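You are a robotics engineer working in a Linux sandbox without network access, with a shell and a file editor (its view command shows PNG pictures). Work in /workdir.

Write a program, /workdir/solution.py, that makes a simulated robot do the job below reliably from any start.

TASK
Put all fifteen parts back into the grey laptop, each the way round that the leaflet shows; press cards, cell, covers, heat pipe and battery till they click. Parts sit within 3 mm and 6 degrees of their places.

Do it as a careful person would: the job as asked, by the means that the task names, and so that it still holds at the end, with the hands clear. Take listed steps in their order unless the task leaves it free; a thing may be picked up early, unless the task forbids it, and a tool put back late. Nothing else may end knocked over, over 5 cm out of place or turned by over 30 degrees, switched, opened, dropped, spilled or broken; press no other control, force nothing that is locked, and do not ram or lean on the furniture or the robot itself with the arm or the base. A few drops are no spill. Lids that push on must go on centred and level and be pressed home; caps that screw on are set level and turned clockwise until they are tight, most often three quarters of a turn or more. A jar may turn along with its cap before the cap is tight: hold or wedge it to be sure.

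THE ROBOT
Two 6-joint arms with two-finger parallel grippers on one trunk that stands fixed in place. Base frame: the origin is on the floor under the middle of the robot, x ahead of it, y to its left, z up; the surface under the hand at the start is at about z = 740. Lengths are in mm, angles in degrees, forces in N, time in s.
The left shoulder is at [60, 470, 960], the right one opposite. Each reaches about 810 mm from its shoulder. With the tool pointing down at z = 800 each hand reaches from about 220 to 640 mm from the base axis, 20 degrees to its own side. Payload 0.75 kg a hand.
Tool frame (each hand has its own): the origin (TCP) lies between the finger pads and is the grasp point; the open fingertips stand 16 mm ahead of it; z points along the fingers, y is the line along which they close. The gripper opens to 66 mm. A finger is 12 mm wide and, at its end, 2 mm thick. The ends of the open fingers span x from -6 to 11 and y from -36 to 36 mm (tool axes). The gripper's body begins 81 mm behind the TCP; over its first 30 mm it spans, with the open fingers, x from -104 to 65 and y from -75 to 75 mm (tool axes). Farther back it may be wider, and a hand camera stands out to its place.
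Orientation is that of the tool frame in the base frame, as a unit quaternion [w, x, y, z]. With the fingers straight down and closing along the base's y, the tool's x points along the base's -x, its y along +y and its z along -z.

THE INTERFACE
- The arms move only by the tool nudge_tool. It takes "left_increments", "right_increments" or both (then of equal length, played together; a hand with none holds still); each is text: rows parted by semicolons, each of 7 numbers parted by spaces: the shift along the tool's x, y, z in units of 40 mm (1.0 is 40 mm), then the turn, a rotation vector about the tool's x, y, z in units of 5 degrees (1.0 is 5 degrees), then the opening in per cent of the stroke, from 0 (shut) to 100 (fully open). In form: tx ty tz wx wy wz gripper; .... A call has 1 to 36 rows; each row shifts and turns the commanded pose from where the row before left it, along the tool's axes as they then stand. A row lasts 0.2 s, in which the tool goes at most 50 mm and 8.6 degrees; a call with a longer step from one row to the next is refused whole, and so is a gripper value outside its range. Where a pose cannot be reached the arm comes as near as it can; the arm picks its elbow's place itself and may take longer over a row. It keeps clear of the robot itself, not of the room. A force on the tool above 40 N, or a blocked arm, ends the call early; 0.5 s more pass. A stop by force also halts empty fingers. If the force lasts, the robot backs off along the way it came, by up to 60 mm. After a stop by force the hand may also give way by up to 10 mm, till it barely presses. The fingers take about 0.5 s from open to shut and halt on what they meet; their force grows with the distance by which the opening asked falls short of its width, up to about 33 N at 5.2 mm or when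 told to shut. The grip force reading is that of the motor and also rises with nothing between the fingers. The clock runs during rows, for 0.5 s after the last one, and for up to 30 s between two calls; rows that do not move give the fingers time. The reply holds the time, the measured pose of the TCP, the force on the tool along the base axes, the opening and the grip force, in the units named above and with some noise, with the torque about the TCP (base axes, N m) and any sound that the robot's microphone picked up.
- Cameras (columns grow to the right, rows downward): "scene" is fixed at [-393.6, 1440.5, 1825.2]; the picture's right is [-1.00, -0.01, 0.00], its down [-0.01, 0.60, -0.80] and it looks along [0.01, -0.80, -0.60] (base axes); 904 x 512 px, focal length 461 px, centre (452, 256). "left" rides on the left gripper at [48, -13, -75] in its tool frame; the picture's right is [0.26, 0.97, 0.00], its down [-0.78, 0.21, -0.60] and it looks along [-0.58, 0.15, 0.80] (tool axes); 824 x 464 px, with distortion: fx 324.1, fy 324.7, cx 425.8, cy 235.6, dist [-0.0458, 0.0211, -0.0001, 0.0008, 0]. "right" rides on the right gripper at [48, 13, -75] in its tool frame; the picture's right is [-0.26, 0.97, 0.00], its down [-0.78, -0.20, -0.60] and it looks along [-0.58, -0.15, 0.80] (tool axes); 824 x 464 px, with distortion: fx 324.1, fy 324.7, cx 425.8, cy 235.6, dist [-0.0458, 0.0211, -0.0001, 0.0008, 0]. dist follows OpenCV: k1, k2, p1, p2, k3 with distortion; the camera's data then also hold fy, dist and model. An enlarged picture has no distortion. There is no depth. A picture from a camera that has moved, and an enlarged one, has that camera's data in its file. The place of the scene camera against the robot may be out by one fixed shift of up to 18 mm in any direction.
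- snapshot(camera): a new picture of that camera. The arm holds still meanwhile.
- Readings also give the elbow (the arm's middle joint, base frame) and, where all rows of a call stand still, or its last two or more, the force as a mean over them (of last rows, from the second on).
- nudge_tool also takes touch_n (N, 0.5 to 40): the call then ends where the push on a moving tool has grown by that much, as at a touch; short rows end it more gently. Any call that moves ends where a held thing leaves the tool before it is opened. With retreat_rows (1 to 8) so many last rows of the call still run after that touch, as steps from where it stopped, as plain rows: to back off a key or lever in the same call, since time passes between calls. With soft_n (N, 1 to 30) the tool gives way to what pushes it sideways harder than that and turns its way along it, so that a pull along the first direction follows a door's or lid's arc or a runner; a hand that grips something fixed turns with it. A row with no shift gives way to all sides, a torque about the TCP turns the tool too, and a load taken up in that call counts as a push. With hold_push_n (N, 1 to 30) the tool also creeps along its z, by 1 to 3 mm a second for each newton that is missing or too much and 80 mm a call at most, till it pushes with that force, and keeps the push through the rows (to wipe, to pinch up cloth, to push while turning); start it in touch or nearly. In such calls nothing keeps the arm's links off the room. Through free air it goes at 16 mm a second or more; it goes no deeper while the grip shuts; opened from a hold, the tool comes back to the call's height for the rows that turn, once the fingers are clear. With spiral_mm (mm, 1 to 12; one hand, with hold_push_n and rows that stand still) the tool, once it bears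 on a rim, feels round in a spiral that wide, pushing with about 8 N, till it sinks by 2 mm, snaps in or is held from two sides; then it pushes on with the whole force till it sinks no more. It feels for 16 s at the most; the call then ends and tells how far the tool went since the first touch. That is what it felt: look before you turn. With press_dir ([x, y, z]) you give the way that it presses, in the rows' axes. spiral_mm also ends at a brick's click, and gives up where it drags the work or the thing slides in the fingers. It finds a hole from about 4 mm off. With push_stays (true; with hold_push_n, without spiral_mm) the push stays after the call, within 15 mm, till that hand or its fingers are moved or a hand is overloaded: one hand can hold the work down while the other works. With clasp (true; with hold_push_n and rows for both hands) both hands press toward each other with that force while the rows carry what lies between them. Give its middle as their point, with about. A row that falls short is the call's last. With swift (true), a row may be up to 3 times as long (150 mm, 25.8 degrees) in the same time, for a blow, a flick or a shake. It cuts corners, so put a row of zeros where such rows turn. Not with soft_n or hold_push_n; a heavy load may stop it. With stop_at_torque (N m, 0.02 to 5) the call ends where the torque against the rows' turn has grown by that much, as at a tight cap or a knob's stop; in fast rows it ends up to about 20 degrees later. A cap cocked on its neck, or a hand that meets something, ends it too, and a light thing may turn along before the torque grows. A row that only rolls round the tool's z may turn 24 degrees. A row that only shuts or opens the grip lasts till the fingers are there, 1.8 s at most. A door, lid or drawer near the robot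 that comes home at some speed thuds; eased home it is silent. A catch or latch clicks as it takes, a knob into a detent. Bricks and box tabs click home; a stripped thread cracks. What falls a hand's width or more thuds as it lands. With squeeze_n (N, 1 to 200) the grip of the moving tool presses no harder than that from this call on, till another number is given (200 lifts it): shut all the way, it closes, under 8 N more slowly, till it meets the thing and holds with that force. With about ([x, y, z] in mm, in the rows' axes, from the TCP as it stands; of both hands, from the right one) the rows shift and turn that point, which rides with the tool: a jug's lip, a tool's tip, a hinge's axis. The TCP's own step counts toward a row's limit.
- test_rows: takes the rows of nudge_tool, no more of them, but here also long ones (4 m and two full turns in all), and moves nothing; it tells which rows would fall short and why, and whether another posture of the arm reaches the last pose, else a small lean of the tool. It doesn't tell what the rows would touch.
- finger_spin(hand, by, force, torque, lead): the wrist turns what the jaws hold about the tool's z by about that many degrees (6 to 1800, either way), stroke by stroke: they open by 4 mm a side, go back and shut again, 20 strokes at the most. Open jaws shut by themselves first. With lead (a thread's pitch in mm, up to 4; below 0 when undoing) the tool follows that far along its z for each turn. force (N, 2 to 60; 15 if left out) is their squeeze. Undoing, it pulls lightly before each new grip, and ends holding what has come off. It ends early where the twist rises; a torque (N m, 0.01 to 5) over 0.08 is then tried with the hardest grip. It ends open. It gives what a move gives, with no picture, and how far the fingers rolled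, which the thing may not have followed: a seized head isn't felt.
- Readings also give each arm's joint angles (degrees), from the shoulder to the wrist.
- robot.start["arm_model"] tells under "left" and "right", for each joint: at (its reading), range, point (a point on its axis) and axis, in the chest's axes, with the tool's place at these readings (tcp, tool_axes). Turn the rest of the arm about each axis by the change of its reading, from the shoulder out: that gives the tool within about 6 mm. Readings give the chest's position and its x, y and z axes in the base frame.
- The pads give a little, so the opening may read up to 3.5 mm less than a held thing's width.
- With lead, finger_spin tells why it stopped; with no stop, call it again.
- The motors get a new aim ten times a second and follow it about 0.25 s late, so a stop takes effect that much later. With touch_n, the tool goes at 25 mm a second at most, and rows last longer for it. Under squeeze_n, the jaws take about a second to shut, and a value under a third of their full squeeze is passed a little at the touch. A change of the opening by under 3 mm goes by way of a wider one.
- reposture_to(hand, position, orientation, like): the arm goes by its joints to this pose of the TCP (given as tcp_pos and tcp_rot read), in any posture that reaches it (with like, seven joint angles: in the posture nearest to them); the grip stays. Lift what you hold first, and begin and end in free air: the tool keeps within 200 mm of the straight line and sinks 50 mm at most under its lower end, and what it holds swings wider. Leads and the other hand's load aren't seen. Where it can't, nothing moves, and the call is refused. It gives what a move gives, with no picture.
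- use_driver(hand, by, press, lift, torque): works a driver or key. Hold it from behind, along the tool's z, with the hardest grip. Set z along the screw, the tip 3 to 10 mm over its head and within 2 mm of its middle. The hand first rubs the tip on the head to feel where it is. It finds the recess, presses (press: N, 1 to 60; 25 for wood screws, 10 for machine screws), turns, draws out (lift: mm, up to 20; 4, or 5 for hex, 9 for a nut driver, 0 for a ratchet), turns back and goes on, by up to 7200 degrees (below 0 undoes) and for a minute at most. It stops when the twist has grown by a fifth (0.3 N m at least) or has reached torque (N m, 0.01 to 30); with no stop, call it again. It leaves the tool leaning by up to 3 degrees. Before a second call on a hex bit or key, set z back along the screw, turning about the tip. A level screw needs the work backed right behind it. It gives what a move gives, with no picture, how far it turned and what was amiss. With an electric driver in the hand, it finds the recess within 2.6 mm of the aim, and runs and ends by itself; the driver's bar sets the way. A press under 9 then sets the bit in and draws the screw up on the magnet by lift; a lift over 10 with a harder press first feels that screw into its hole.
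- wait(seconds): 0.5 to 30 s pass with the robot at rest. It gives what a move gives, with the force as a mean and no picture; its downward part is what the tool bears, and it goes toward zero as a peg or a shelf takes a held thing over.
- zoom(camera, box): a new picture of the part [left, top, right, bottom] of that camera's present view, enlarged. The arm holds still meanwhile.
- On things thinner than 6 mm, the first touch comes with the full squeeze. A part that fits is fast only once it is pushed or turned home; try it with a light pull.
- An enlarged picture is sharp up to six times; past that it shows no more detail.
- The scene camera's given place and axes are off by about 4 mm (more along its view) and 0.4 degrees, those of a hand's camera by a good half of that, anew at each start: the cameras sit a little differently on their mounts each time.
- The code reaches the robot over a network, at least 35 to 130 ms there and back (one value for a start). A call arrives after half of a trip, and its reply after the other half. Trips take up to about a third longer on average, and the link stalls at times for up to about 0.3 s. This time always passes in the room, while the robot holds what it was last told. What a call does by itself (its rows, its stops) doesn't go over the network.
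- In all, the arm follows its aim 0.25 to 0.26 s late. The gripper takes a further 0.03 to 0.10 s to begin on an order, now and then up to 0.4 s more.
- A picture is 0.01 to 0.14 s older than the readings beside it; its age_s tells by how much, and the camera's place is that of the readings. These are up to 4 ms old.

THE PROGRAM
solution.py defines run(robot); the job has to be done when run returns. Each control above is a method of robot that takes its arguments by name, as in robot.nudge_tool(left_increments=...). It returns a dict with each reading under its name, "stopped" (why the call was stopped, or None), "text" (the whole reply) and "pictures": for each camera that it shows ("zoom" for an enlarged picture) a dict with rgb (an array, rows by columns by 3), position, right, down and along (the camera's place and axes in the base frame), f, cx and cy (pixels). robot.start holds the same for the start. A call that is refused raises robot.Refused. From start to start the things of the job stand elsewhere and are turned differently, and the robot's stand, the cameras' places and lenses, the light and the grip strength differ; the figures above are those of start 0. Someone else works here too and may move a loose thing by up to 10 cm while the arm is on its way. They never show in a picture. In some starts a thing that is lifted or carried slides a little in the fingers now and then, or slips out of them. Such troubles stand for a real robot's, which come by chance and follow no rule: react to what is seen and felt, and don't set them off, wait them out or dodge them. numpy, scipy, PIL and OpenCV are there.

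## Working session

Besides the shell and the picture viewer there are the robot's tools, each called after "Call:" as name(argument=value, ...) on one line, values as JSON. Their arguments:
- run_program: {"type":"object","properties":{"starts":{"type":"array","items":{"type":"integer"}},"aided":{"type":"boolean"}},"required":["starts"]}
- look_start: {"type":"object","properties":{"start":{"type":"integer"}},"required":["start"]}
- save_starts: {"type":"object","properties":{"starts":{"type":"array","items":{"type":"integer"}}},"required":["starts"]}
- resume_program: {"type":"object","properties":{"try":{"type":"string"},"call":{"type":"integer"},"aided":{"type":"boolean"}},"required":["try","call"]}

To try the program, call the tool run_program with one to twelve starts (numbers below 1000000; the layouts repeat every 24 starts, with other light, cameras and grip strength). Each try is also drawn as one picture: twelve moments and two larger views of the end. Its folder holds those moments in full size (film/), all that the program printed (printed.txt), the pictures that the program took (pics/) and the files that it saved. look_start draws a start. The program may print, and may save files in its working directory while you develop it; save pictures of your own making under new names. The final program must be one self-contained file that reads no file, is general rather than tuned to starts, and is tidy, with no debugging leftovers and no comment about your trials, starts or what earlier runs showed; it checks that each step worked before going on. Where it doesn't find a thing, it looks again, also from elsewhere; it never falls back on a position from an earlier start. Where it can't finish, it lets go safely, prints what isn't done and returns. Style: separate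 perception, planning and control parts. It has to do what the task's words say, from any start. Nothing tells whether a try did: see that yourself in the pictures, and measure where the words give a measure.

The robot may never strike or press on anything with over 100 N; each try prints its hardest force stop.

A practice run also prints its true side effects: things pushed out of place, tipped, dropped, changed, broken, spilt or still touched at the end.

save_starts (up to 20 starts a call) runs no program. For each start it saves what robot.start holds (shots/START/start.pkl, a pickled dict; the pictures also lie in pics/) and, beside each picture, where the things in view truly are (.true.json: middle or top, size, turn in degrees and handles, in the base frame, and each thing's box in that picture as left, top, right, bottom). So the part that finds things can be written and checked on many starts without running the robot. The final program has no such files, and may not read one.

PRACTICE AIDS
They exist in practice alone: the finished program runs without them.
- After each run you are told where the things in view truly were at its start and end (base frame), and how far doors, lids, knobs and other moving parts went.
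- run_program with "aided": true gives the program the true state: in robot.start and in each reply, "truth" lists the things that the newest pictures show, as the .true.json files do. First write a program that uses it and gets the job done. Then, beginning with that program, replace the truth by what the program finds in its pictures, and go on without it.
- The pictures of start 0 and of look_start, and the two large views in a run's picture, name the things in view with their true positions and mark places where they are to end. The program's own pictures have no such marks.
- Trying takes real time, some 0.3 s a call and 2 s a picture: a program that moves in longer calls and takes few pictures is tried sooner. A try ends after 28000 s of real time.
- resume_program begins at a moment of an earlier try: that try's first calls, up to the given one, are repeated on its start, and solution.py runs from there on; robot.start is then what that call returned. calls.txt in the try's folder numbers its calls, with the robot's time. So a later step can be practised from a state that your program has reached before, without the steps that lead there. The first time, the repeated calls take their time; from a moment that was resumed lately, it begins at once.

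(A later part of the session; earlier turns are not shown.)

Call:
run_program(starts=[96,97,98,99,100,101,102,103,104,105,118,142])

```text
start 96: the program ran to its end; ended at 655 s after 486 calls; force stops 0; side effects: none; picture: runs/024_start96/film.png
truly, at the start (base frame, mm): laptop touchpad middle [382.0, 434.0, 754.0], turned -91.0 degrees; laptop speaker middle [296.0, 396.0, 750.0], turned 62.0 degrees; laptop speaker middle [657.0, -291.0, 745.0], turned -160.0 degrees; cooling fan middle [700.0, 305.0, 744.0], turned 60.0 degrees; cooling fan middle [536.0, -216.0, 749.0], turned -114.0 degrees; green memory module middle [373.0, -243.0, 754.0], turned -85.0 degrees; green memory module middle [378.0, -347.0, 754.0], turned -89.0 degrees; black drive card middle [462.0, 435.0, 754.0], turned -89.0 degrees; white wireless card middle [527.0, 296.0, 754.0], turned -91.0 degrees; clock cell middle [528.0, 361.0, 754.0], turned -91.0 degrees; red port board middle [533.0, -288.0, 756.0], turned -84.0 degrees; copper heat pipe middle [266.0, -1.0, 754.0], turned -86.0 degrees; blue heat spreader middle [460.0, 322.0, 754.0], turned -93.0 degrees; perforated shield middle [268.0, -264.0, 749.0], turned 80.0 degrees; slim battery middle [306.0, 293.0, 749.0], turned 164.0 degrees; pipe rest middle [272.0, -1.0, 747.0], turned -86.0 degrees
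truly, at the end (base frame, mm): laptop touchpad middle [375.0, 30.0, 751.0], turned -90.0 degrees; laptop speaker middle [373.0, 166.0, 754.0], turned 90.0 degrees; laptop speaker middle [373.0, -106.0, 754.0], turned -90.0 degrees; cooling fan middle [511.0, 150.0, 753.0], turned -90.0 degrees; cooling fan middle [511.0, -90.0, 753.0], turned -90.0 degrees; black drive card middle [429.0, 134.0, 755.0], turned -90.0 degrees; white wireless card middle [429.0, -16.0, 755.0], turned -89.0 degrees; clock cell middle [429.0, 44.0, 755.0], turned -21.0 degrees; red port board middle [435.0, -111.0, 758.0], turned -90.0 degrees; copper heat pipe middle [529.0, 30.0, 755.0], turned -90.0 degrees; blue heat spreader middle [429.0, 138.0, 760.0], turned -90.0 degrees; perforated shield middle [473.0, 30.0, 755.0], turned -90.0 degrees; slim battery middle [375.0, 30.0, 759.0], turned -90.0 degrees; wide parts board middle [416.0, 378.0, 746.0], turned -91.0 degrees; narrow parts board middle [408.0, -294.0, 746.0], turned -87.0 degrees; touchpad bracket middle [365.0, -830.0, 756.0], turned -92.0 degrees
124 speaker: the speaker is no longer where it was
655 all fifteen parts are fitted

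start 97: the program ran to its end; ended at 710 s after 502 calls; force stops 0; side effects: none; picture: runs/024_start97/film.png
truly, at the start (base frame, mm): laptop touchpad middle [415.0, 360.0, 754.0], turned -90.0 degrees; laptop speaker middle [490.0, 493.0, 745.0], turned 114.0 degrees; laptop speaker middle [507.0, -519.0, 745.0], turned -114.0 degrees; cooling fan middle [698.0, 292.0, 744.0], turned -64.0 degrees; cooling fan middle [606.0, -257.0, 749.0], turned 176.0 degrees; green memory module middle [426.0, -272.0, 754.0], turned -89.0 degrees; green memory module middle [424.0, -376.0, 754.0], turned -93.0 degrees; black drive card middle [495.0, 363.0, 754.0], turned -88.0 degrees; white wireless card middle [562.0, 225.0, 754.0], turned -90.0 degrees; clock cell middle [562.0, 290.0, 754.0], turned -90.0 degrees; copper heat pipe middle [311.0, -5.0, 754.0], turned -91.0 degrees; blue heat spreader middle [495.0, 250.0, 754.0], turned -92.0 degrees; perforated shield middle [299.0, -367.0, 749.0], turned 72.0 degrees; slim battery middle [343.0, 212.0, 749.0], turned -9.0 degrees; wide parts board middle [450.0, 305.0, 746.0], turned -90.0 degrees; pipe rest middle [317.0, -5.0, 747.0], turned -91.0 degrees
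truly, at the end (base frame, mm): laptop touchpad middle [425.0, -20.0, 751.0], turned -90.0 degrees; laptop speaker middle [423.0, 116.0, 754.0], turned 90.0 degrees; laptop speaker middle [423.0, -156.0, 754.0], turned 90.0 degrees; cooling fan middle [561.0, 100.0, 753.0], turned -90.0 degrees; cooling fan middle [561.0, -140.0, 753.0], turned -90.0 degrees; black drive card middle [479.0, 84.0, 755.0], turned -90.0 degrees; white wireless card middle [479.0, -66.0, 755.0], turned -90.0 degrees; clock cell middle [479.0, -6.0, 755.0], turned -103.0 degrees; red port board middle [485.0, -161.0, 758.0], turned -90.0 degrees; copper heat pipe middle [579.0, -20.0, 755.0], turned -91.0 degrees; blue heat spreader middle [479.0, 88.0, 760.0], turned -90.0 degrees; perforated shield middle [523.0, -20.0, 755.0], turned -90.0 degrees; slim battery middle [425.0, -20.0, 759.0], turned -90.0 degrees; folded blue t-shirt middle [475.0, 793.0, 769.0], turned -89.0 degrees; narrow parts board middle [457.0, -325.0, 746.0], turned -91.0 degrees; wide parts board middle [450.0, 305.0, 746.0], turned -90.0 degrees
710 all fifteen parts are fitted

start 98: the program ran to its end; ended at 855 s after 591 calls; force stops 0; side effects: none; picture: runs/024_start98/film.png
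truly, at the start (base frame, mm): laptop touchpad middle [457.0, 340.0, 754.0], turned -91.0 degrees; laptop speaker middle [702.0, 227.0, 745.0], turned -92.0 degrees; laptop speaker middle [511.0, -511.0, 748.0], turned -98.0 degrees; cooling fan middle [432.0, 239.0, 749.0], turned -166.0 degrees; cooling fan middle [672.0, -315.0, 749.0], turned -47.0 degrees; green memory module middle [477.0, -342.0, 754.0], turned -86.0 degrees; green memory module middle [479.0, -446.0, 754.0], turned -90.0 degrees; black drive card middle [537.0, 341.0, 754.0], turned -89.0 degrees; white wireless card middle [600.0, 202.0, 754.0], turned -91.0 degrees; clock cell middle [602.0, 267.0, 754.0], turned -91.0 degrees; red port board middle [635.0, -390.0, 756.0], turned -85.0 degrees; copper heat pipe middle [357.0, -25.0, 754.0], turned -98.0 degrees; blue heat spreader middle [534.0, 228.0, 754.0], turned -93.0 degrees; perforated shield middle [387.0, -489.0, 749.0], turned -114.0 degrees; slim battery middle [339.0, 302.0, 749.0], turned 77.0 degrees; pipe rest middle [363.0, -26.0, 747.0], turned -98.0 degrees
truly, at the end (base frame, mm): laptop touchpad middle [449.0, -62.0, 751.0], turned -90.0 degrees; laptop speaker middle [446.0, 74.0, 754.0], turned -89.0 degrees; laptop speaker middle [449.0, -198.0, 754.0], turned -90.0 degrees; cooling fan middle [584.0, 59.0, 753.0], turned -89.0 degrees; cooling fan middle [587.0, -181.0, 753.0], turned -90.0 degrees; black drive card middle [502.0, 42.0, 755.0], turned -89.0 degrees; white wireless card middle [504.0, -108.0, 755.0], turned -89.0 degrees; clock cell middle [503.0, -48.0, 755.0], turned -89.0 degrees; red port board middle [511.0, -203.0, 758.0], turned -89.0 degrees; copper heat pipe middle [603.0, -61.0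, 755.0], turned -90.0 degrees; blue heat spreader middle [502.0, 46.0, 760.0], turned -89.0 degrees; perforated shield middle [547.0, -61.0, 755.0], turned 91.0 degrees; slim battery middle [449.0, -62.0, 759.0], turned -89.0 degrees; narrow parts board middle [510.0, -393.0, 746.0], turned -88.0 degrees; folded blue t-shirt middle [525.0, 743.0, 769.0], turned -89.0 degrees; folded grey t-shirt middle [521.0, 733.0, 749.0], turned -91.0 degrees
508 wireless card: stopped in row 4 (left hand): the held thing left the tool; the commanded pose is now the measu
855 all fifteen parts are fitted

start 99: the program ran to its end; ended at 821 s after 597 calls; force stops 0; side effects: none; picture: runs/024_start99/film.png
truly, at the start (base frame, mm): laptop touchpad middle [415.0, 360.0, 754.0], turned -90.0 degrees; laptop speaker middle [497.0, 477.0, 745.0], turned 63.0 degrees; laptop speaker middle [672.0, -364.0, 745.0], turned 13.0 degrees; cooling fan middle [675.0, 238.0, 744.0], turned -108.0 degrees; cooling fan middle [640.0, -267.0, 747.0], turned 75.0 degrees; green memory module middle [417.0, -263.0, 754.0], turned -88.0 degrees; green memory module middle [417.0, -367.0, 754.0], turned -92.0 degrees; black drive card middle [495.0, 363.0, 754.0], turned -88.0 degrees; white wireless card middle [562.0, 225.0, 754.0], turned -90.0 degrees; clock cell middle [562.0, 290.0, 754.0], turned -90.0 degrees; red port board middle [574.0, -315.0, 756.0], turned -87.0 degrees; copper heat pipe middle [309.0, -13.0, 754.0], turned -98.0 degrees; blue heat spreader middle [495.0, 250.0, 754.0], turned -92.0 degrees; perforated shield middle [344.0, -315.0, 749.0], turned -89.0 degrees; slim battery middle [296.0, 347.0, 749.0], turned -103.0 degrees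; wide parts board middle [450.0, 305.0, 746.0], turned -90.0 degrees
truly, at the end (base frame, mm): laptop touchpad middle [424.0, -20.0, 751.0], turned -90.0 degrees; laptop speaker middle [422.0, 116.0, 754.0], turned 90.0 degrees; laptop speaker middle [421.0, -156.0, 754.0], turned 90.0 degrees; cooling fan middle [561.0, 99.0, 753.0], turned -90.0 degrees; cooling fan middle [560.0, -141.0, 753.0], turned -90.0 degrees; black drive card middle [479.0, 84.0, 755.0], turned -91.0 degrees; white wireless card middle [478.0, -66.0, 755.0], turned -90.0 degrees; clock cell middle [478.0, -6.0, 755.0], turned 154.0 degrees; red port board middle [484.0, -161.0, 758.0], turned -90.0 degrees; copper heat pipe middle [578.0, -21.0, 755.0], turned -90.0 degrees; blue heat spreader middle [479.0, 88.0, 760.0], turned -90.0 degrees; perforated shield middle [522.0, -21.0, 755.0], turned 90.0 degrees; slim battery middle [424.0, -20.0, 759.0], turned -90.0 degrees; folded blue t-shirt middle [475.0, 793.0, 769.0], turned -89.0 degrees; narrow parts board middle [450.0, -315.0, 746.0], turned -90.0 degrees; wide parts board middle [450.0, 305.0, 746.0], turned -90.0 degrees
820 all fifteen parts are fitted

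start 100: the program ran to its end; ended at 919 s after 684 calls; force stops 0; side effects: none; picture: runs/024_start100/film.png
truly, at the start (base frame, mm): laptop touchpad middle [495.0, 434.0, 754.0], turned -88.0 degrees; laptop speaker middle [745.0, 446.0, 745.0], turned 139.0 degrees; laptop speaker middle [650.0, -430.0, 750.0], turned 73.0 degrees; cooling fan middle [511.0, 285.0, 749.0], turned -25.0 degrees; cooling fan middle [638.0, -326.0, 749.0], turned -176.0 degrees; green memory module middle [577.0, -279.0, 754.0], turned -84.0 degrees; green memory module middle [585.0, -383.0, 754.0], turned -88.0 degrees; black drive card middle [575.0, 440.0, 754.0], turned -86.0 degrees; white wireless card middle [647.0, 305.0, 754.0], turned -88.0 degrees; clock cell middle [645.0, 370.0, 754.0], turned -88.0 degrees; red port board middle [737.0, -319.0, 756.0], turned -83.0 degrees; copper heat pipe middle [407.0, 33.0, 754.0], turned -96.0 degrees; blue heat spreader middle [579.0, 327.0, 754.0], turned -90.0 degrees; perforated shield middle [468.0, -413.0, 749.0], turned 64.0 degrees; slim battery middle [412.0, 375.0, 749.0], turned -88.0 degrees; wide parts board middle [532.0, 380.0, 746.0], turned -88.0 degrees
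truly, at the end (base frame, mm): laptop touchpad middle [502.0, 55.0, 751.0], turned -90.0 degrees; laptop speaker middle [501.0, 192.0, 754.0], turned 90.0 degrees; laptop speaker middle [499.0, -81.0, 754.0], turned 89.0 degrees; cooling fan middle [639.0, 175.0, 753.0], turned -91.0 degrees; cooling fan middle [637.0, -65.0, 753.0], turned -91.0 degrees; black drive card middle [556.0, 159.0, 755.0], turned -90.0 degrees; white wireless card middle [555.0, 9.0, 755.0], turned -89.0 degrees; clock cell middle [556.0, 69.0, 755.0], turned -135.0 degrees; red port board middle [561.0, -86.0, 758.0], turned -91.0 degrees; copper heat pipe middle [656.0, 54.0, 755.0], turned -90.0 degrees; blue heat spreader middle [556.0, 163.0, 760.0], turned -91.0 degrees; perforated shield middle [600.0, 55.0, 755.0], turned -90.0 degrees; slim battery middle [502.0, 56.0, 759.0], turned -90.0 degrees; wide parts board middle [532.0, 380.0, 746.0], turned -88.0 degrees; touchpad bracket middle [515.0, -830.0, 756.0], turned -92.0 degrees; narrow parts board middle [613.0, -329.0, 746.0], turned -86.0 degrees
919 all fifteen parts are fitted

start 101: the program ran to its end; ended at 821 s after 531 calls; force stops 0; side effects: none; picture: runs/024_start101/film.png
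truly, at the start (base frame, mm): laptop touchpad middle [473.0, 364.0, 754.0], turned -90.0 degrees; laptop speaker middle [754.0, 303.0, 745.0], turned -106.0 degrees; laptop speaker middle [558.0, -441.0, 750.0], turned -28.0 degrees; cooling fan middle [472.0, 244.0, 749.0], turned -86.0 degrees; cooling fan middle [584.0, -355.0, 749.0], turned 19.0 degrees; green memory module middle [505.0, -281.0, 754.0], turned -92.0 degrees; green memory module middle [498.0, -385.0, 754.0], turned -96.0 degrees; black drive card middle [553.0, 367.0, 754.0], turned -88.0 degrees; clock cell middle [620.0, 294.0, 754.0], turned -90.0 degrees; red port board middle [658.0, -345.0, 756.0], turned -91.0 degrees; copper heat pipe middle [354.0, 29.0, 754.0], turned -90.0 degrees; blue heat spreader middle [553.0, 254.0, 754.0], turned -92.0 degrees; perforated shield middle [418.0, -362.0, 749.0], turned -101.0 degrees; slim battery middle [378.0, 365.0, 749.0], turned -95.0 degrees; pipe rest middle [360.0, 29.0, 747.0], turned -90.0 degrees; wide parts board middle [508.0, 309.0, 746.0], turned -90.0 degrees
truly, at the end (base frame, mm): laptop touchpad middle [450.0, -44.0, 751.0], turned -89.0 degrees; laptop speaker middle [445.0, 92.0, 754.0], turned -89.0 degrees; laptop speaker middle [450.0, -180.0, 754.0], turned -89.0 degrees; cooling fan middle [584.0, 78.0, 753.0], turned -89.0 degrees; cooling fan middle [588.0, -162.0, 753.0], turned -89.0 degrees; black drive card middle [502.0, 61.0, 755.0], turned -89.0 degrees; clock cell middle [503.0, -29.0, 755.0], turned -128.0 degrees; red port board middle [512.0, -184.0, 758.0], turned -89.0 degrees; copper heat pipe middle [604.0, -42.0, 755.0], turned -90.0 degrees; blue heat spreader middle [502.0, 65.0, 760.0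], turned -88.0 degrees; perforated shield middle [548.0, -43.0, 755.0], turned -89.0 degrees; slim battery middle [450.0, -44.0, 759.0], turned -89.0 degrees; folded blue t-shirt middle [525.0, 793.0, 769.0], turned -89.0 degrees; wide parts board middle [508.0, 309.0, 746.0], turned -90.0 degrees; narrow parts board middle [533.0, -335.0, 746.0], turned -94.0 degrees; folded grey t-shirt middle [521.0, 783.0, 749.0], turned -91.0 degrees
821 all fifteen parts are fitted

start 102: the program ran to its end; ended at 678 s after 494 calls; force stops 0; side effects: none; picture: runs/024_start102/film.png
truly, at the start (base frame, mm): laptop touchpad middle [362.0, 455.0, 754.0], turned -90.0 degrees; laptop speaker middle [628.0, 299.0, 745.0], turned -130.0 degrees; laptop speaker middle [588.0, -140.0, 745.0], turned -41.0 degrees; cooling fan middle [379.0, 299.0, 749.0], turned 101.0 degrees; cooling fan middle [483.0, -179.0, 749.0], turned 105.0 degrees; green memory module middle [344.0, -230.0, 754.0], turned -86.0 degrees; green memory module middle [348.0, -334.0, 754.0], turned -90.0 degrees; black drive card middle [442.0, 457.0, 754.0], turned -88.0 degrees; white wireless card middle [508.0, 319.0, 754.0], turned -90.0 degrees; clock cell middle [509.0, 384.0, 754.0], turned -90.0 degrees; red port board middle [503.0, -275.0, 756.0], turned -85.0 degrees; copper heat pipe middle [263.0, 45.0, 754.0], turned -91.0 degrees; blue heat spreader middle [441.0, 344.0, 754.0], turned -92.0 degrees; perforated shield middle [369.0, -429.0, 747.0], turned -16.0 degrees; slim battery middle [255.0, 354.0, 749.0], turned 96.0 degrees; touchpad bracket middle [365.0, -780.0, 756.0], turned -92.0 degrees
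truly, at the end (base frame, mm): laptop touchpad middle [375.0, 80.0, 751.0], turned -90.0 degrees; laptop speaker middle [372.0, 216.0, 754.0], turned 90.0 degrees; laptop speaker middle [373.0, -56.0, 754.0], turned -90.0 degrees; cooling fan middle [510.0, 200.0, 753.0], turned -90.0 degrees; cooling fan middle [510.0, -40.0, 753.0], turned -90.0 degrees; black drive card middle [428.0, 184.0, 755.0], turned -90.0 degrees; white wireless card middle [429.0, 34.0, 755.0], turned -90.0 degrees; clock cell middle [429.0, 94.0, 755.0], turned -20.0 degrees; red port board middle [435.0, -61.0, 758.0], turned -89.0 degrees; copper heat pipe middle [529.0, 80.0, 755.0], turned -90.0 degrees; blue heat spreader middle [428.0, 188.0, 760.0], turned -90.0 degrees; perforated shield middle [473.0, 80.0, 755.0], turned -90.0 degrees; slim battery middle [375.0, 80.0, 759.0], turned -90.0 degrees; wide parts board middle [397.0, 399.0, 746.0], turned -90.0 degrees; touchpad bracket middle [365.0, -780.0, 756.0], turned -92.0 degrees; green touchpad middle [455.0, -780.0, 754.0], turned -87.0 degrees
678 all fifteen parts are fitted

start 103: the program ran to its end; ended at 717 s after 506 calls; force stops 0; side effects: none; picture: runs/024_start103/film.png
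truly, at the start (base frame, mm): laptop touchpad middle [404.0, 529.0, 754.0], turned -95.0 degrees; laptop speaker middle [613.0, 540.0, 749.0], turned 107.0 degrees; laptop speaker middle [473.0, -200.0, 750.0], turned -176.0 degrees; cooling fan middle [596.0, 355.0, 748.0], turned -130.0 degrees; cooling fan middle [415.0, -342.0, 744.0], turned 75.0 degrees; green memory module middle [368.0, -133.0, 754.0], turned -88.0 degrees; green memory module middle [368.0, -237.0, 754.0], turned -92.0 degrees; black drive card middle [484.0, 525.0, 754.0], turned -93.0 degrees; white wireless card middle [538.0, 381.0, 754.0], turned -95.0 degrees; clock cell middle [544.0, 446.0, 754.0], turned -95.0 degrees; red port board middle [525.0, -185.0, 756.0], turned -87.0 degrees; copper heat pipe middle [267.0, 139.0, 754.0], turned -97.0 degrees; blue heat spreader middle [474.0, 412.0, 754.0], turned -97.0 degrees; perforated shield middle [273.0, -155.0, 749.0], turned -64.0 degrees; slim battery middle [314.0, 482.0, 749.0], turned -95.0 degrees; pipe rest middle [273.0, 138.0, 747.0], turned -97.0 degrees
truly, at the end (base frame, mm): laptop touchpad middle [374.0, 130.0, 751.0], turned -90.0 degrees; laptop speaker middle [372.0, 267.0, 754.0], turned 90.0 degrees; laptop speaker middle [372.0, -6.0, 754.0], turned 90.0 degrees; cooling fan middle [509.0, 250.0, 753.0], turned -90.0 degrees; cooling fan middle [510.0, 10.0, 753.0], turned -90.0 degrees; black drive card middle [428.0, 234.0, 755.0], turned -90.0 degrees; white wireless card middle [428.0, 84.0, 755.0], turned -90.0 degrees; clock cell middle [428.0, 144.0, 755.0], turned 76.0 degrees; red port board middle [434.0, -11.0, 758.0], turned -91.0 degrees; copper heat pipe middle [528.0, 130.0, 755.0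], turned -90.0 degrees; blue heat spreader middle [428.0, 238.0, 760.0], turned 90.0 degrees; perforated shield middle [472.0, 130.0, 755.0], turned -90.0 degrees; slim battery middle [374.0, 130.0, 759.0], turned -90.0 degrees; wide parts board middle [434.0, 471.0, 746.0], turned -95.0 degrees; touchpad bracket middle [365.0, -730.0, 756.0], turned -92.0 degrees; green touchpad middle [455.0, -730.0, 754.0], turned -87.0 degrees
105 speaker: stopped in row 6 (left hand): the held thing left the tool; the commanded pose is now the measured on
717 all fifteen parts are fitted

start 104: the program ran to its end; ended at 671 s after 480 calls; force stops 0; side effects: none; picture: runs/024_start104/film.png
truly, at the start (base frame, mm): laptop touchpad middle [436.0, 409.0, 754.0], turned -88.0 degrees; laptop speaker middle [686.0, 184.0, 745.0], turned -88.0 degrees; laptop speaker middle [401.0, -493.0, 745.0], turned -73.0 degrees; cooling fan middle [311.0, 217.0, 748.0], turned 106.0 degrees; cooling fan middle [476.0, -248.0, 749.0], turned 88.0 degrees; green memory module middle [417.0, -287.0, 754.0], turned -89.0 degrees; green memory module middle [415.0, -391.0, 754.0], turned -93.0 degrees; black drive card middle [515.0, 416.0, 754.0], turned -86.0 degrees; white wireless card middle [588.0, 280.0, 754.0], turned -88.0 degrees; clock cell middle [585.0, 345.0, 754.0], turned -88.0 degrees; red port board middle [573.0, -341.0, 756.0], turned -88.0 degrees; copper heat pipe middle [312.0, -64.0, 754.0], turned -84.0 degrees; blue heat spreader middle [520.0, 303.0, 754.0], turned -90.0 degrees; perforated shield middle [307.0, -311.0, 749.0], turned -114.0 degrees; slim battery middle [330.0, 429.0, 749.0], turned 79.0 degrees; pipe rest middle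 [318.0, -63.0, 747.0], turned -84.0 degrees
truly, at the end (base frame, mm): laptop touchpad middle [425.0, -20.0, 751.0], turned -90.0 degrees; laptop speaker middle [423.0, 116.0, 754.0], turned -90.0 degrees; laptop speaker middle [423.0, -156.0, 754.0], turned -90.0 degrees; cooling fan middle [561.0, 100.0, 753.0], turned -90.0 degrees; cooling fan middle [561.0, -140.0, 753.0], turned -90.0 degrees; black drive card middle [479.0, 84.0, 755.0], turned -90.0 degrees; white wireless card middle [479.0, -66.0, 755.0], turned -90.0 degrees; clock cell middle [479.0, -6.0, 755.0], turned -96.0 degrees; red port board middle [485.0, -161.0, 758.0], turned -91.0 degrees; copper heat pipe middle [579.0, -20.0, 755.0], turned -90.0 degrees; blue heat spreader middle [479.0, 88.0, 760.0], turned -90.0 degrees; perforated shield middle [523.0, -20.0, 755.0], turned 90.0 degrees; slim battery middle [425.0, -20.0, 759.0], turned -90.0 degrees; wide parts board middle [473.0, 356.0, 746.0], turned -88.0 degrees; narrow parts board middle [448.0, -339.0, 746.0], turned -91.0 degrees; folded blue t-shirt middle [475.0, 793.0, 769.0], turned -89.0 degrees
671 all fifteen parts are fitted

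start 105: the program ran to its end; ended at 761 s after 479 calls; force stops 0; side effects: none; picture: runs/024_start105/film.png
truly, at the start (base frame, mm): laptop touchpad middle [396.0, 358.0, 754.0], turned -91.0 degrees; laptop speaker middle [656.0, 218.0, 745.0], turned -112.0 degrees; laptop speaker middle [673.0, -429.0, 748.0], turned -113.0 degrees; cooling fan middle [539.0, 362.0, 749.0], turned 143.0 degrees; cooling fan middle [521.0, -419.0, 749.0], turned -73.0 degrees; green memory module middle [470.0, -303.0, 754.0], turned -96.0 degrees; green memory module middle [455.0, -406.0, 754.0], turned -100.0 degrees; black drive card middle [476.0, 360.0, 754.0], turned -89.0 degrees; white wireless card middle [541.0, 221.0, 754.0], turned -91.0 degrees; clock cell middle [542.0, 286.0, 754.0], turned -91.0 degrees; red port board middle [617.0, -377.0, 756.0], turned -95.0 degrees; copper heat pipe middle [302.0, 0.0, 754.0], turned -85.0 degrees; blue heat spreader middle [474.0, 247.0, 754.0], turned -93.0 degrees; perforated shield middle [330.0, -422.0, 747.0], turned -77.0 degrees; slim battery middle [310.0, 304.0, 749.0], turned -91.0 degrees; wide parts board middle [430.0, 302.0, 746.0], turned -91.0 degrees
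truly, at the end (base frame, mm): laptop touchpad middle [425.0, -20.0, 751.0], turned -90.0 degrees; laptop speaker middle [423.0, 116.0, 754.0], turned -90.0 degrees; laptop speaker middle [423.0, -156.0, 754.0], turned 90.0 degrees; cooling fan middle [561.0, 100.0, 753.0], turned -90.0 degrees; cooling fan middle [561.0, -140.0, 753.0], turned -90.0 degrees; black drive card middle [479.0, 84.0, 755.0], turned -90.0 degrees; white wireless card middle [479.0, -66.0, 755.0], turned -88.0 degrees; clock cell middle [479.0, -6.0, 755.0], turned 154.0 degrees; red port board middle [485.0, -161.0, 758.0], turned -90.0 degrees; copper heat pipe middle [579.0, -20.0, 755.0], turned -90.0 degrees; blue heat spreader middle [479.0, 88.0, 760.0], turned -90.0 degrees; perforated shield middle [523.0, -20.0, 755.0], turned 90.0 degrees; slim battery middle [425.0, -20.0, 759.0], turned -90.0 degrees; narrow parts board middle [494.0, -359.0, 746.0], turned -98.0 degrees; folded blue t-shirt middle [475.0, 793.0, 769.0], turned -89.0 degrees; wide parts board middle [430.0, 302.0, 746.0], turned -91.0 degrees
761 all fifteen parts are fitted

start 118: the program ran to its end; ended at 856 s after 591 calls; force stops 0; side effects: none; picture: runs/024_start118/film.png
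truly, at the start (base frame, mm): laptop touchpad middle [365.0, 360.0, 754.0], turned -90.0 degrees; laptop speaker middle [590.0, 272.0, 745.0], turned 1.0 degrees; cooling fan middle [365.0, 240.0, 749.0], turned -86.0 degrees; cooling fan middle [679.0, -373.0, 744.0], turned 172.0 degrees; green memory module middle [357.0, -304.0, 754.0], turned -85.0 degrees; green memory module middle [363.0, -408.0, 754.0], turned -89.0 degrees; black drive card middle [445.0, 363.0, 754.0], turned -88.0 degrees; white wireless card middle [512.0, 225.0, 754.0], turned -90.0 degrees; clock cell middle [512.0, 290.0, 754.0], turned -90.0 degrees; copper heat pipe middle [256.0, -58.0, 754.0], turned -88.0 degrees; blue heat spreader middle [445.0, 250.0, 754.0], turned -92.0 degrees; perforated shield middle [253.0, -438.0, 749.0], turned 64.0 degrees; slim battery middle [230.0, 296.0, 748.0], turned -96.0 degrees; wide parts board middle [400.0, 305.0, 746.0], turned -90.0 degrees; pipe rest middle [262.0, -58.0, 747.0], turned -88.0 degrees; grey laptop middle [448.0, -20.0, 750.0], turned -90.0 degrees
truly, at the end (base frame, mm): laptop touchpad middle [375.0, -20.0, 751.0], turned -90.0 degrees; laptop speaker middle [373.0, 116.0, 754.0], turned 90.0 degrees; laptop speaker middle [373.0, -157.0, 754.0], turned 90.0 degrees; cooling fan middle [512.0, 99.0, 753.0], turned -90.0 degrees; cooling fan middle [511.0, -140.0, 753.0], turned -90.0 degrees; black drive card middle [429.0, 84.0, 755.0], turned -90.0 degrees; white wireless card middle [429.0, -66.0, 755.0], turned -90.0 degrees; clock cell middle [429.0, -6.0, 755.0], turned 76.0 degrees; red port board middle [435.0, -161.0, 758.0], turned -90.0 degrees; copper heat pipe middle [529.0, -20.0, 755.0], turned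 -90.0 degrees; blue heat spreader middle [429.0, 88.0, 760.0], turned -90.0 degrees; perforated shield middle [473.0, -20.0, 755.0], turned -90.0 degrees; slim battery middle [375.0, -20.0, 759.0], turned -90.0 degrees; narrow parts board middle [392.0, -354.0, 746.0], turned -87.0 degrees; folded blue t-shirt middle [425.0, 793.0, 769.0], turned -89.0 degrees; wide parts board middle [414.0, 305.0, 746.0], turned -90.0 degrees
856 all fifteen parts are fitted

start 142: the program ran to its end; ended at 1103 s after 714 calls; force stops 0; side effects: none; picture: runs/024_start142/film.png
truly, at the start (base frame, mm): laptop touchpad middle [365.0, 360.0, 754.0], turned -90.0 degrees; laptop speaker middle [590.0, 272.0, 745.0], turned 1.0 degrees; laptop speaker middle [483.0, -484.0, 748.0], turned 133.0 degrees; cooling fan middle [365.0, 240.0, 749.0], turned -86.0 degrees; cooling fan middle [679.0, -372.0, 744.0], turned 172.0 degrees; green memory module middle [357.0, -304.0, 754.0], turned -85.0 degrees; green memory module middle [363.0, -408.0, 754.0], turned -89.0 degrees; black drive card middle [445.0, 363.0, 754.0], turned -88.0 degrees; white wireless card middle [512.0, 225.0, 754.0], turned -90.0 degrees; clock cell middle [512.0, 290.0, 754.0], turned -90.0 degrees; red port board middle [517.0, -347.0, 756.0], turned -84.0 degrees; copper heat pipe middle [256.0, -58.0, 754.0], turned -88.0 degrees; blue heat spreader middle [445.0, 250.0, 754.0], turned -92.0 degrees; perforated shield middle [253.0, -438.0, 749.0], turned 64.0 degrees; slim battery middle [230.0, 296.0, 748.0], turned -96.0 degrees; pipe rest middle [262.0, -58.0, 747.0], turned -88.0 degrees
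truly, at the end (base frame, mm): laptop touchpad middle [375.0, -20.0, 751.0], turned -90.0 degrees; laptop speaker middle [373.0, 116.0, 754.0], turned 90.0 degrees; laptop speaker middle [373.0, -156.0, 754.0], turned 90.0 degrees; cooling fan middle [511.0, 100.0, 753.0], turned -90.0 degrees; cooling fan middle [511.0, -140.0, 753.0], turned -90.0 degrees; black drive card middle [429.0, 84.0, 755.0], turned -90.0 degrees; white wireless card middle [429.0, -66.0, 755.0], turned -90.0 degrees; clock cell middle [429.0, -6.0, 755.0], turned 76.0 degrees; red port board middle [435.0, -161.0, 758.0], turned -90.0 degrees; copper heat pipe middle [529.0, -20.0, 755.0], turned -90.0 degrees; blue heat spreader middle [429.0, 88.0, 760.0], turned -91.0 degrees; slim battery middle [230.0, 296.0, 748.0], turned -96.0 degrees; narrow parts board middle [392.0, -354.0, 746.0], turned -87.0 degrees; folded blue t-shirt middle [425.0, 793.0, 769.0], turned -89.0 degrees; folded grey t-shirt middle [421.0, 783.0, 749.0], turned -91.0 degrees; wide parts board middle [400.0, 305.0, 746.0], turned -90.0 degrees
309 fan: stopped in row 6 (left hand): the held thing left the tool; the commanded pose is now the measured one
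787 heat pipe: stopped in row 12 (right hand): the held thing left the tool; the commanded pose is now the measure
968 no battery is in sight
1100 no battery is in sight
1103 not fitted: battery
```

```bash
cd /workdir && export OMP_NUM_THREADS=1; grep -n "discover" runs/024_start142/notes.txt | cut -c1-200 | head -90; sed -n '/== bay 14/,$p' runs/024_start118/notes.txt | grep "PICK\|STROKE\|!!\|discover" | cut -c1-200
```

```text
3:  54.8 #32   discover [0, 1, 2, 3, 4, 8, 9, 10, 11] 1 [('heat pipe', 252, -57, -87)] missing ['speaker', 'touchpad', 'fan', 'memory module', 'port board', 'wireless card', 'clock cell', 'drive card'
4:  54.8 #32   discover [5, 6, 7, 12, 13, 14] 11 [('memory module', 361, -305, -85), ('memory module', 366, -411, -89), ('fan', 369, 240, -86), ('fan', 685, -374, 172), ('speaker', 487, -485, -47), ('
5:  87.0 #34   discover [15] 2 [] missing ['shield', 'battery']
6:  89.9 #36   discover [16] 2 [] missing ['shield', 'battery']
7:  93.3 #38   discover [17] 2 [] missing ['shield', 'battery']
8:  97.1 #40   discover [18] 2 [] missing ['shield', 'battery']
9: 100.5 #42   discover [19] 2 [] missing ['shield', 'battery']
10: 104.9 #44   discover [20] 2 [] missing ['shield', 'battery']
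11: 108.1 #46   discover [21] 2 [] missing ['shield', 'battery']
12: 111.7 #48   discover [22] 2 [] missing ['shield', 'battery']
13: 115.2 #50   discover [23] 2 [] missing ['shield', 'battery']
14: 119.9 #52   discover [24] 2 [] missing ['shield', 'battery']
15: 123.8 #54   discover [25] 2 [] missing ['shield', 'battery']
16: 127.4 #56   discover [26] 2 [] missing ['shield', 'battery']
17: 131.3 #58   discover [27] 2 [] missing ['shield', 'battery']
18: 135.2 #60   discover [28] 2 [] missing ['shield', 'battery']
19: 138.5 #62   discover [29] 2 [] missing ['shield', 'battery']
20: 142.7 #64   discover [30] 2 [] missing ['shield', 'battery']
21: 151.6 #67   discover [31] 2 [] missing ['shield', 'battery']
22: 155.5 #69   discover [32] 2 [] missing ['shield', 'battery']
23: 160.1 #71   discover [33] 2 [] missing ['shield', 'battery']
24: 163.9 #73   discover [34] 2 [] missing ['shield', 'battery']
25: 167.6 #75   discover [35] 2 [('shield', 259, -438, 64)] missing ['battery']
26: 172.1 #77   discover [36] 1 [] missing ['battery']
27: 175.3 #79   discover [37] 1 [] missing ['battery']
28: 178.2 #81   discover [38] 1 [] missing ['battery']
29: 182.0 #83   discover [39] 1 [] missing ['battery']
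118: 315.6 #174   discover [68] 2 [('fan', 430, 196, -90)] missing ['battery']
439: 792.7 #538   discover [163] 2 [('heat pipe', 484, 2, -89)] missing ['battery']
475: 843.2 #581   discover [174] 1 [] missing ['battery']
476: 846.1 #583   discover [175] 1 [] missing ['battery']
477: 849.4 #585   discover [176] 1 [] missing ['battery']
478: 852.6 #587   discover [177] 1 [] missing ['battery']
479: 855.2 #589   discover [178] 1 [] missing ['battery']
480: 858.9 #591   discover [179] 1 [] missing ['battery']
481: 862.0 #593   discover [180] 1 [] missing ['battery']
482: 870.5 #596   discover [181] 1 [] missing ['battery']
483: 877.5 #599   discover [182] 1 [] missing ['battery']
484: 884.5 #602   discover [183] 1 [] missing ['battery']
485: 891.1 #605   discover [184] 1 [] missing ['battery']
486: 898.2 #608   discover [185] 1 [] missing ['battery']
487: 905.8 #611   discover [186] 1 [] missing ['battery']
488: 909.3 #613   discover [187] 1 [] missing ['battery']
489: 915.1 #616   discover [188] 1 [] missing ['battery']
490: 918.0 #618   discover [189] 1 [] missing ['battery']
491: 923.8 #621   discover [190] 1 [] missing ['battery']
492: 929.9 #624   discover [191] 1 [] missing ['battery']
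493: 936.4 #627   discover [192] 1 [] missing ['battery']
494: 941.8 #630   discover [193] 1 [] missing ['battery']
495: 946.6 #633   discover [194] 1 [] missing ['battery']
496: 951.1 #636   discover [195] 1 [] missing ['battery']
497: 956.3 #639   discover [196] 1 [] missing ['battery']
498: 961.9 #642   discover [197] 1 [] missing ['battery']
499: 967.8 #645   discover [198] 1 [] missing ['battery']
509: 985.7 #653   discover [201] 1 [] missing ['battery']
510: 988.6 #655   discover [202] 1 [] missing ['battery']
511: 991.5 #657   discover [203] 1 [] missing ['battery']
512: 995.0 #659   discover [204] 1 [] missing ['battery']
513: 998.9 #661   discover [205] 1 [] missing ['battery']
514:1003.0 #663   discover [206] 1 [] missing ['battery']
515:1006.2 #665   discover [207] 1 [] missing ['battery']
516:1010.1 #667   discover [208] 1 [] missing ['battery']
517:1017.6 #670   discover [209] 1 [] missing ['battery']
518:1021.0 #672   discover [210] 1 [] missing ['battery']
519:1028.0 #675   discover [211] 1 [] missing ['battery']
520:1035.1 #678   discover [212] 1 [] missing ['battery']
521:1042.9 #681   discover [213] 1 [] missing ['battery']
522:1046.8 #683   discover [214] 1 [] missing ['battery']
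523:1052.5 #686   discover [215] 1 [] missing ['battery']
524:1055.5 #688   discover [216] 1 [] missing ['battery']
525:1061.4 #691   discover [217] 1 [] missing ['battery']
526:1065.2 #693   discover [218] 1 [] missing ['battery']
527:1071.5 #696   discover [219] 1 [] missing ['battery']
528:1076.9 #699   discover [220] 1 [] missing ['battery']
529:1081.3 #702   discover [221] 1 [] missing ['battery']
530:1085.9 #705   discover [222] 1 [] missing ['battery']
531:1090.5 #708   discover [223] 1 [] missing ['battery']
532:1094.4 #710   discover [224] 1 [] missing ['battery']
533:1100.1 #713   discover [225] 1 [] missing ['battery']
 794.9 #547   STROKE left [40.  0.  0.] went [41.85  1.24 -0.14  0.66  1.33 -0.95] [-24.4, 5.8, 19.6]
 796.4 #548 PICK battery [273. 297. 748.] left cost 0.2 pitch 21 spin 0 width 56 at [3. 0. 5.]
 856.0 #591 !! all fifteen parts are fitted
```

```bash
cd /workdir && cat src/30_vision.py
```

```text
# ---------------------------------------------------------------- perception: pictures and edges

FAINT = 7.0         # the step in brightness from which an edge counts
BLEACHED = 238.0    # the brightness from which a picture shows little more than white
# Where a fit starts from, as shares of its reach.
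SCATTERED = np.vstack([np.zeros(6), 2 * qmc.Halton(6, seed=0).random(47) - 1]) * [1, 1, 0.5, 0.4, 0.4, 0.6]


def camera_pose(picture):
    axes = np.array([picture['right'], picture['down'], picture['along']]).T
    return pose(picture['position'], Rotation.from_matrix(axes).as_matrix())


def lens_matrix(picture):
    f = picture['f']
    return np.array([[f, 0, picture['cx'] - 0.5], [0, picture.get('fy', f), picture['cy'] - 0.5], [0, 0, 1]])


def project(lens, camera_thing, points):
    rays = apply(camera_thing, points) @ lens.T
    return rays[..., :2] / np.maximum(rays[..., 2:], 2.0)


def sample(image, pixels, mode=cv2.INTER_LINEAR, beyond=0):
    return cv2.remap(image, np.ascontiguousarray(pixels, np.float32), None, mode, borderValue=beyond)


def paint(image, pixels, value):
    cv2.fillConvexPoly(image, cv2.convexHull((np.clip(pixels, -8000, 8000) * 16).astype(np.int32)), value, shift=4)


class View:
    """An undistorted picture from a hand's camera, with the state of the arm that took it."""

    def __init__(self, picture, arm, joints, gap):
        self.image, self.lens = np.asarray(picture['rgb'], np.float32), lens_matrix(picture)
        self.arm, self.joints, self.gap = arm, joints, gap
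        self.locate()

    def locate(self):
        """Work out the camera's pose and what the fingers hide from the arm's present calibration."""
        self.tool = forward(self.arm.side, self.joints + self.arm.offsets)
        self.camera = self.tool @ self.arm.mount
        hidden = np.zeros(self.image.shape[:2], np.uint8)
        for piece in finger_pieces(self.gap):
            paint(hidden, project(self.lens, inv(self.arm.mount), piece), 1)
        self.hidden = cv2.dilate(hidden, np.ones((7, 7)))

    def pixels(self, world_thing, points):
        return project(self.lens, inv(self.camera) @ world_thing, points)

    def labels(self, prisms, world_thing, covers=()):
        """Per pixel, the number of the prism seen there: -1 for none, -2 where something is in the way."""
        labels = np.full(self.hidden.shape, -1, np.int16)
        for k in np.argsort([prism.high for prism in prisms], kind='stable'):
            paint(labels, self.pixels(world_thing, prisms[k].corners()), int(k))
        for model, world_cover in covers:
            for prism in model.prisms:
                paint(labels, self.pixels(world_cover, prism.corners()), -2)
        labels[self.hidden > 0] = -2
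        return labels


@dataclass
class Edges:
    """Points on the edges that a thing should show in a picture."""
    points: np.ndarray
    pixels: np.ndarray
    normals: np.ndarray
    contrasts: np.ndarray   # expected colour step from outside to inside; zero where it is unknown
    insides: np.ndarray     # the colour that the picture shows inside
    lines: np.ndarray       # whether it is a thin line rather than a step
    lengths: np.ndarray


def expected_edges(view, prisms, world_thing, covers=()):
    labels = view.labels(prisms, world_thing, covers)
    eye = (inv(world_thing) @ view.camera)[:3, 3]
    spacing = 3 * abs(eye[2]) / view.lens[0, 0]
    colours = np.array([prism.colour for prism in prisms], float)
    rows = []
    for k, prism in enumerate(prisms):
        if prism.border is None:
            continue
        sides = np.roll(prism.outline, -1, 0) - prism.outline
        lengths = np.linalg.norm(sides, axis=1)
        counts = np.maximum(1, lengths // spacing).astype(int)
        side = np.repeat(np.arange(len(sides)), counts)
        share = (np.arange(len(side)) - (np.cumsum(counts) - counts)[side] + 0.5) / counts[side]
        start, along = prism.outline[side], sides[side] / lengths[side, None]
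        flank = ((eye[:2] - start) * along[:, ::-1] * [1, -1]).sum(1) > 0
        height = np.where(flank & (colours[k].mean() < 135), prism.low, prism.high)
        rows.append(np.c_[start + share[:, None] * sides[side], height, along, np.zeros(len(side)),
                          np.full(len(side), k), (lengths / counts)[side], flank & (height > prism.low + 0.5)])
    rows = np.vstack(rows)
    points, owner, rim = rows[:, :3], rows[:, 6].astype(int), rows[:, 8] > 0
    pixels = view.pixels(world_thing, points)
    along = view.pixels(world_thing, points + 0.1 * rows[:, 3:6]) - pixels
    normals = along[:, ::-1] * [-1, 1] / np.linalg.norm(along, axis=1, keepdims=True).clip(1e-9)
    across = pixels[:, None] + np.array([-1.5, 2, 5])[:, None] * normals[:, None]
    inner, outer, far = sample(labels, across, cv2.INTER_NEAREST, -2).T
    lines = np.array([prism.border == 'line' for prism in prisms])[owner]
    beside = np.where((rim & (outer == owner))[:, None], 0.6 * colours[owner], colours[outer.clip(0)])
    contrasts = np.where(lines[:, None], 100, np.where((outer >= 0)[:, None], colours[owner] - beside, 0))
    bleached = (sample(view.image, across[:, :2]).mean(2).min(1) > BLEACHED) & (np.abs(contrasts).max(1) < 60)
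    distinct = (outer == -1) | ((np.abs(contrasts).max(1) > 12) & ~bleached)
    shown = (inner == owner) & (outer != -2) & (far != -2) & distinct
    for k in np.unique(owner[shown & (outer == -1)]):
        seen = view.image[::3, ::3][labels[::3, ::3] == k]
        if len(seen) and likeness(seen := np.median(seen, axis=0), colours[k]) > 0.005:
            colours[k] = seen
    return Edges(*(values[shown] for values in (points, pixels, normals, contrasts, colours[owner], lines, rows[:, 7])))


def likeness(colours, others):
    """From 1 for equal colours down to 0; a change of hue counts for more than light and shade."""
    ratios = np.log((colours + 25) / (others + 25))
    shade = ratios.mean(-1, keepdims=True)
    return 1 / (1 + (shade[..., 0] / 0.5) ** 2 + ((ratios - shade) ** 2).sum(-1) / 0.14 ** 2) ** 2


def measure_edges(image, edges, reach):
    """The likeliest places of each edge within reach: how many pixels farther out, and how likely (0 to 1)."""
    steps = np.arange(-math.ceil(reach) - 3, math.ceil(reach) + 3.1, 0.5)
    line = edges.pixels[:, None] + steps[None, :, None] * edges.normals[:, None]
    aside = (edges.normals[:, ::-1] * [1, -1])[:, None]
    profile = sum(sample(image, line + s * aside) for s in (-1.5, -0.5, 0.5, 1.5)) / 4
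    deep, inner, centre, outer, beyond = (profile[:, 5 + k:len(steps) - 5 + k] for k in (-5, -2, 0, 2, 5))
    slopes = np.where(edges.lines[:, None, None], centre - np.maximum(deep, beyond), inner - outer)
    sizes = np.linalg.norm(edges.contrasts, axis=1, keepdims=True)
    strength = np.where(sizes > 0, np.einsum('nsc,nc->ns', slopes, edges.contrasts / sizes.clip(1e-6)),
                        np.linalg.norm(slopes, axis=2))
    before, middle, after = strength[:, :-2], strength[:, 1:-1], strength[:, 2:]
    peaks = (middle * ((middle >= before) & (middle > after))).clip(0)
    peaks *= np.where(sizes > 0, 1, likeness(deep[:, 1:-1], edges.insides[:, None]))
    row, best = np.arange(len(peaks))[:, None], np.argsort(-peaks)[:, :4]
    a, b, c, peaks = before[row, best], middle[row, best], after[row, best], peaks[row, best]
    offsets = steps[best + 6] + 0.25 * np.clip((a - c) / np.minimum(a - 2 * b + c, -1e-6), -1, 1)
    return offsets, np.clip(peaks / FAINT - 0.5, 0, 1) * np.sqrt(peaks / peaks[:, :1].clip(1e-6))


def align(image, lens, camera_thing, edges, reach, camera_guess, spread, starts=1):
    """The pose that best puts the edges on those in the image, held to the guess by its spread (mm, degrees).

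    Also returns the share of the edges that the image bears out.
    """
    rays = apply(camera_thing, edges.points)
    slant = (edges.normals * (lens[:2, 2] - edges.pixels)).sum(1)
    pull = np.c_[edges.normals * lens[0, 0], slant] / rays[:, 2:] @ camera_thing[:3, :3]
    slopes = np.c_[pull, np.radians(np.cross(edges.points, pull))]
    scale = lens[0, 0] / rays[:, 2]
    offsets, weights = measure_edges(image, edges, max(3.0, reach * np.median(scale)))
    back = inv(camera_thing) @ camera_guess
    home = np.r_[back[:3, 3], rotvec(back)]
    steps = SCATTERED[:starts] * np.minimum(2.5 * spread, 0.85 * reach / np.abs(slopes / scale[:, None]).max(0))
    for width in np.r_[np.geomspace(max(reach / 4, 0.4), 0.4, 5), 0.4]:
        tolerance = np.maximum(width * scale, 1.0)
        misses = offsets - (steps @ slopes.T)[..., None]
        shares = weights / (1 + np.square(np.square(misses / tolerance[:, None])))
        choice = shares.argmax(2)[..., None]
        share, target = (np.take_along_axis(values, choice, 2)[..., 0] for values in (shares, offsets[None]))
        weighted = slopes.T * (share * edges.lengths / 8 / (tolerance / 2.5) ** 2)[:, None]
        steps = np.linalg.solve(weighted @ slopes + np.diag(spread ** -2),
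                                weighted @ target[..., None] + (home / spread ** 2)[:, None])[..., 0]
    supports = share @ edges.lengths / edges.lengths.sum()
    best = np.argmax(supports - 0.004 * (((steps - home) / spread) ** 2).sum(1))
    return camera_thing @ shift(*steps[best, :3]) @ turn(*steps[best, 3:]), supports[best]


@dataclass
class Sighting:
    pose: np.ndarray
    support: float = 0.0    # the share of the expected edges that the picture shows
    length: float = 0.0     # the length of the expected edges


def fit(view, prisms, guess, spread, reach, covers=()):
    """Refine a thing's pose by its edges, which lie within reach (mm) of where the guess puts them."""
    camera_thing = camera_guess = inv(view.camera) @ guess
    for within, starts in ((reach, len(SCATTERED)), (max(reach / 2, 1.5), 12), (1.5, 1)):
        edges = expected_edges(view, prisms, view.camera @ camera_thing, covers)
        if len(edges.points) < 12:
            return Sighting(guess)
        camera_thing, support = align(view.image, view.lens, camera_thing, edges, within, camera_guess,
                                      np.array(spread, float), starts)
    return Sighting(view.camera @ camera_thing, support, edges.lengths.sum())


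def colour_error(view, prisms, world_thing):
    """How far the colours seen on a thing are from its model's (0 is a match); only deep shade counts against it."""
    labels = view.labels(prisms, world_thing)
    gains, squares, weights = np.geomspace(0.4, 1.6, 37), [], []
    for colour in {prism.colour for prism in prisms if np.ptp(prism.outline, axis=0).max() > 3}:
        seen = view.image[np.isin(labels, [k for k, prism in enumerate(prisms) if prism.colour == colour])]
        if len(seen) > 5:
            expected = np.minimum(np.outer(gains, np.add(colour, 25)), 250 + 25)
            squares.append((np.log((np.median(seen, axis=0) + 25) / expected) ** 2).mean(1))
            weights.append(len(seen) ** 0.5)
    if not weights:
        return 1.0
    return float(np.min(np.average(squares, axis=0, weights=weights) ** 0.5 + 0.2 * np.log(0.7 / gains).clip(0)))


# ---------------------------------------------------------------- perception: search

def edge_directions(image, blur, floor):
    """Per pixel, the edge's direction at twice its angle, as a complex number no longer than 1."""
    logs = np.log(image + 25)
    slopes = cv2.Sobel(logs, cv2.CV_32F, 1, 0, scale=1 / 8) + 1j * cv2.Sobel(logs, cv2.CV_32F, 0, 1, scale=1 / 8)
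    doubled = (slopes ** 2).sum(2)
    sums = cv2.GaussianBlur(np.dstack([doubled.real, doubled.imag, (np.abs(slopes) ** 2).sum(2)]), (0, 0), blur)
    return (sums[..., 0] + 1j * sums[..., 1]) / (sums[..., 2] + floor ** 2)


@functools.cache
def outline_of(model):
    """Points on a model's edges as seen from above, with their doubled directions, both as complex numbers."""
    cell = max(0.4, model.radius / 150)
    half = int(model.radius * 1.1 / cell) + 5
    image = np.full((2 * half + 1, 2 * half + 1, 3), 0 if model.prisms[0].colour[0] > 100 else 255, np.float32)
    for prism in sorted(model.prisms, key=lambda prism: prism.high):
        if np.ptp(prism.outline, axis=0).max() > 3:
            paint(image, prism.outline / cell + half, prism.colour)
    directions = edge_directions(image, 0.7, 0.03)
    rows, columns = np.nonzero(np.abs(directions) > 0.7)
    return ((columns - half) + 1j * (rows - half)) * cell, directions[rows, columns] / len(rows)


def candidates(view, model, plane, extent, swing, count):
    """Likely poses of a model that lies on a plane, within extent of its origin and swing of its turn."""
    cell = float(np.clip(max(model.radius / 30, max(extent) / 250), 0.9, 3.0))
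    halves = [int((size + model.radius) / cell) + 3 for size in extent]
    fine = 2 if cell < 2 else 3
    xs, ys = [(np.arange(2 * half * fine) - (fine - 1) / 2) * cell / fine - half * cell for half in halves]
    top = max(prism.high for prism in model.prisms) - 1
    pixels = view.pixels(plane, np.dstack([*np.meshgrid(xs, ys), np.full((len(ys), len(xs)), top)]))
    shown = cv2.erode(sample(1 - view.hidden, pixels, cv2.INTER_NEAREST), np.ones((2 * fine + 1, 2 * fine + 1)))
    field = (edge_directions(sample(view.image, pixels), 0.8 * fine, 0.035 / fine) * shown)[::fine, ::fine]
    shape = [scipy.fft.next_fast_len(n) for n in field.shape]
    spectrum = scipy.fft.fft2(field.astype(np.complex64), shape)
    points, directions = outline_of(model)
    step, margin = np.degrees(2.2 * cell / model.radius), int(model.radius / cell)
    swing = min(swing, model.period / 2)
    peaks = []
    for angle in np.linspace(-swing, swing, 1 + 2 * math.ceil(swing / step)):
        spin = np.exp(1j * np.radians(angle))
        template, turned = np.zeros(shape, np.complex64), points * spin / cell
        np.add.at(template, tuple(np.round([turned.imag, turned.real]).astype(int)), directions * spin ** 2)
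        scores = scipy.fft.ifft2(spectrum * scipy.fft.fft2(template).conj()).real
        scores = scores[margin:field.shape[0] - margin, margin:field.shape[1] - margin]
        for _ in range(3):
            row, column = np.unravel_index(scores.argmax(), scores.shape)
            peaks.append((scores[row, column], xs[(column + margin) * fine], ys[(row + margin) * fine], angle))
            scores[max(row - 8, 0):row + 9, max(column - 8, 0):column + 9] = -1
    chosen = []
    for score, x, y, angle in sorted(peaks, reverse=True):
        known = any(math.hypot(x - a, y - b) < 6 * cell and abs(wrap(angle - c, model.period or 1)) < 20
                    for a, b, c in chosen)
        if len(chosen) < count and score > 0.1 and not known:
            chosen.append((x, y, angle))
    return [plane @ shift(x, y) @ turn(z=angle) for x, y, angle in chosen]
```

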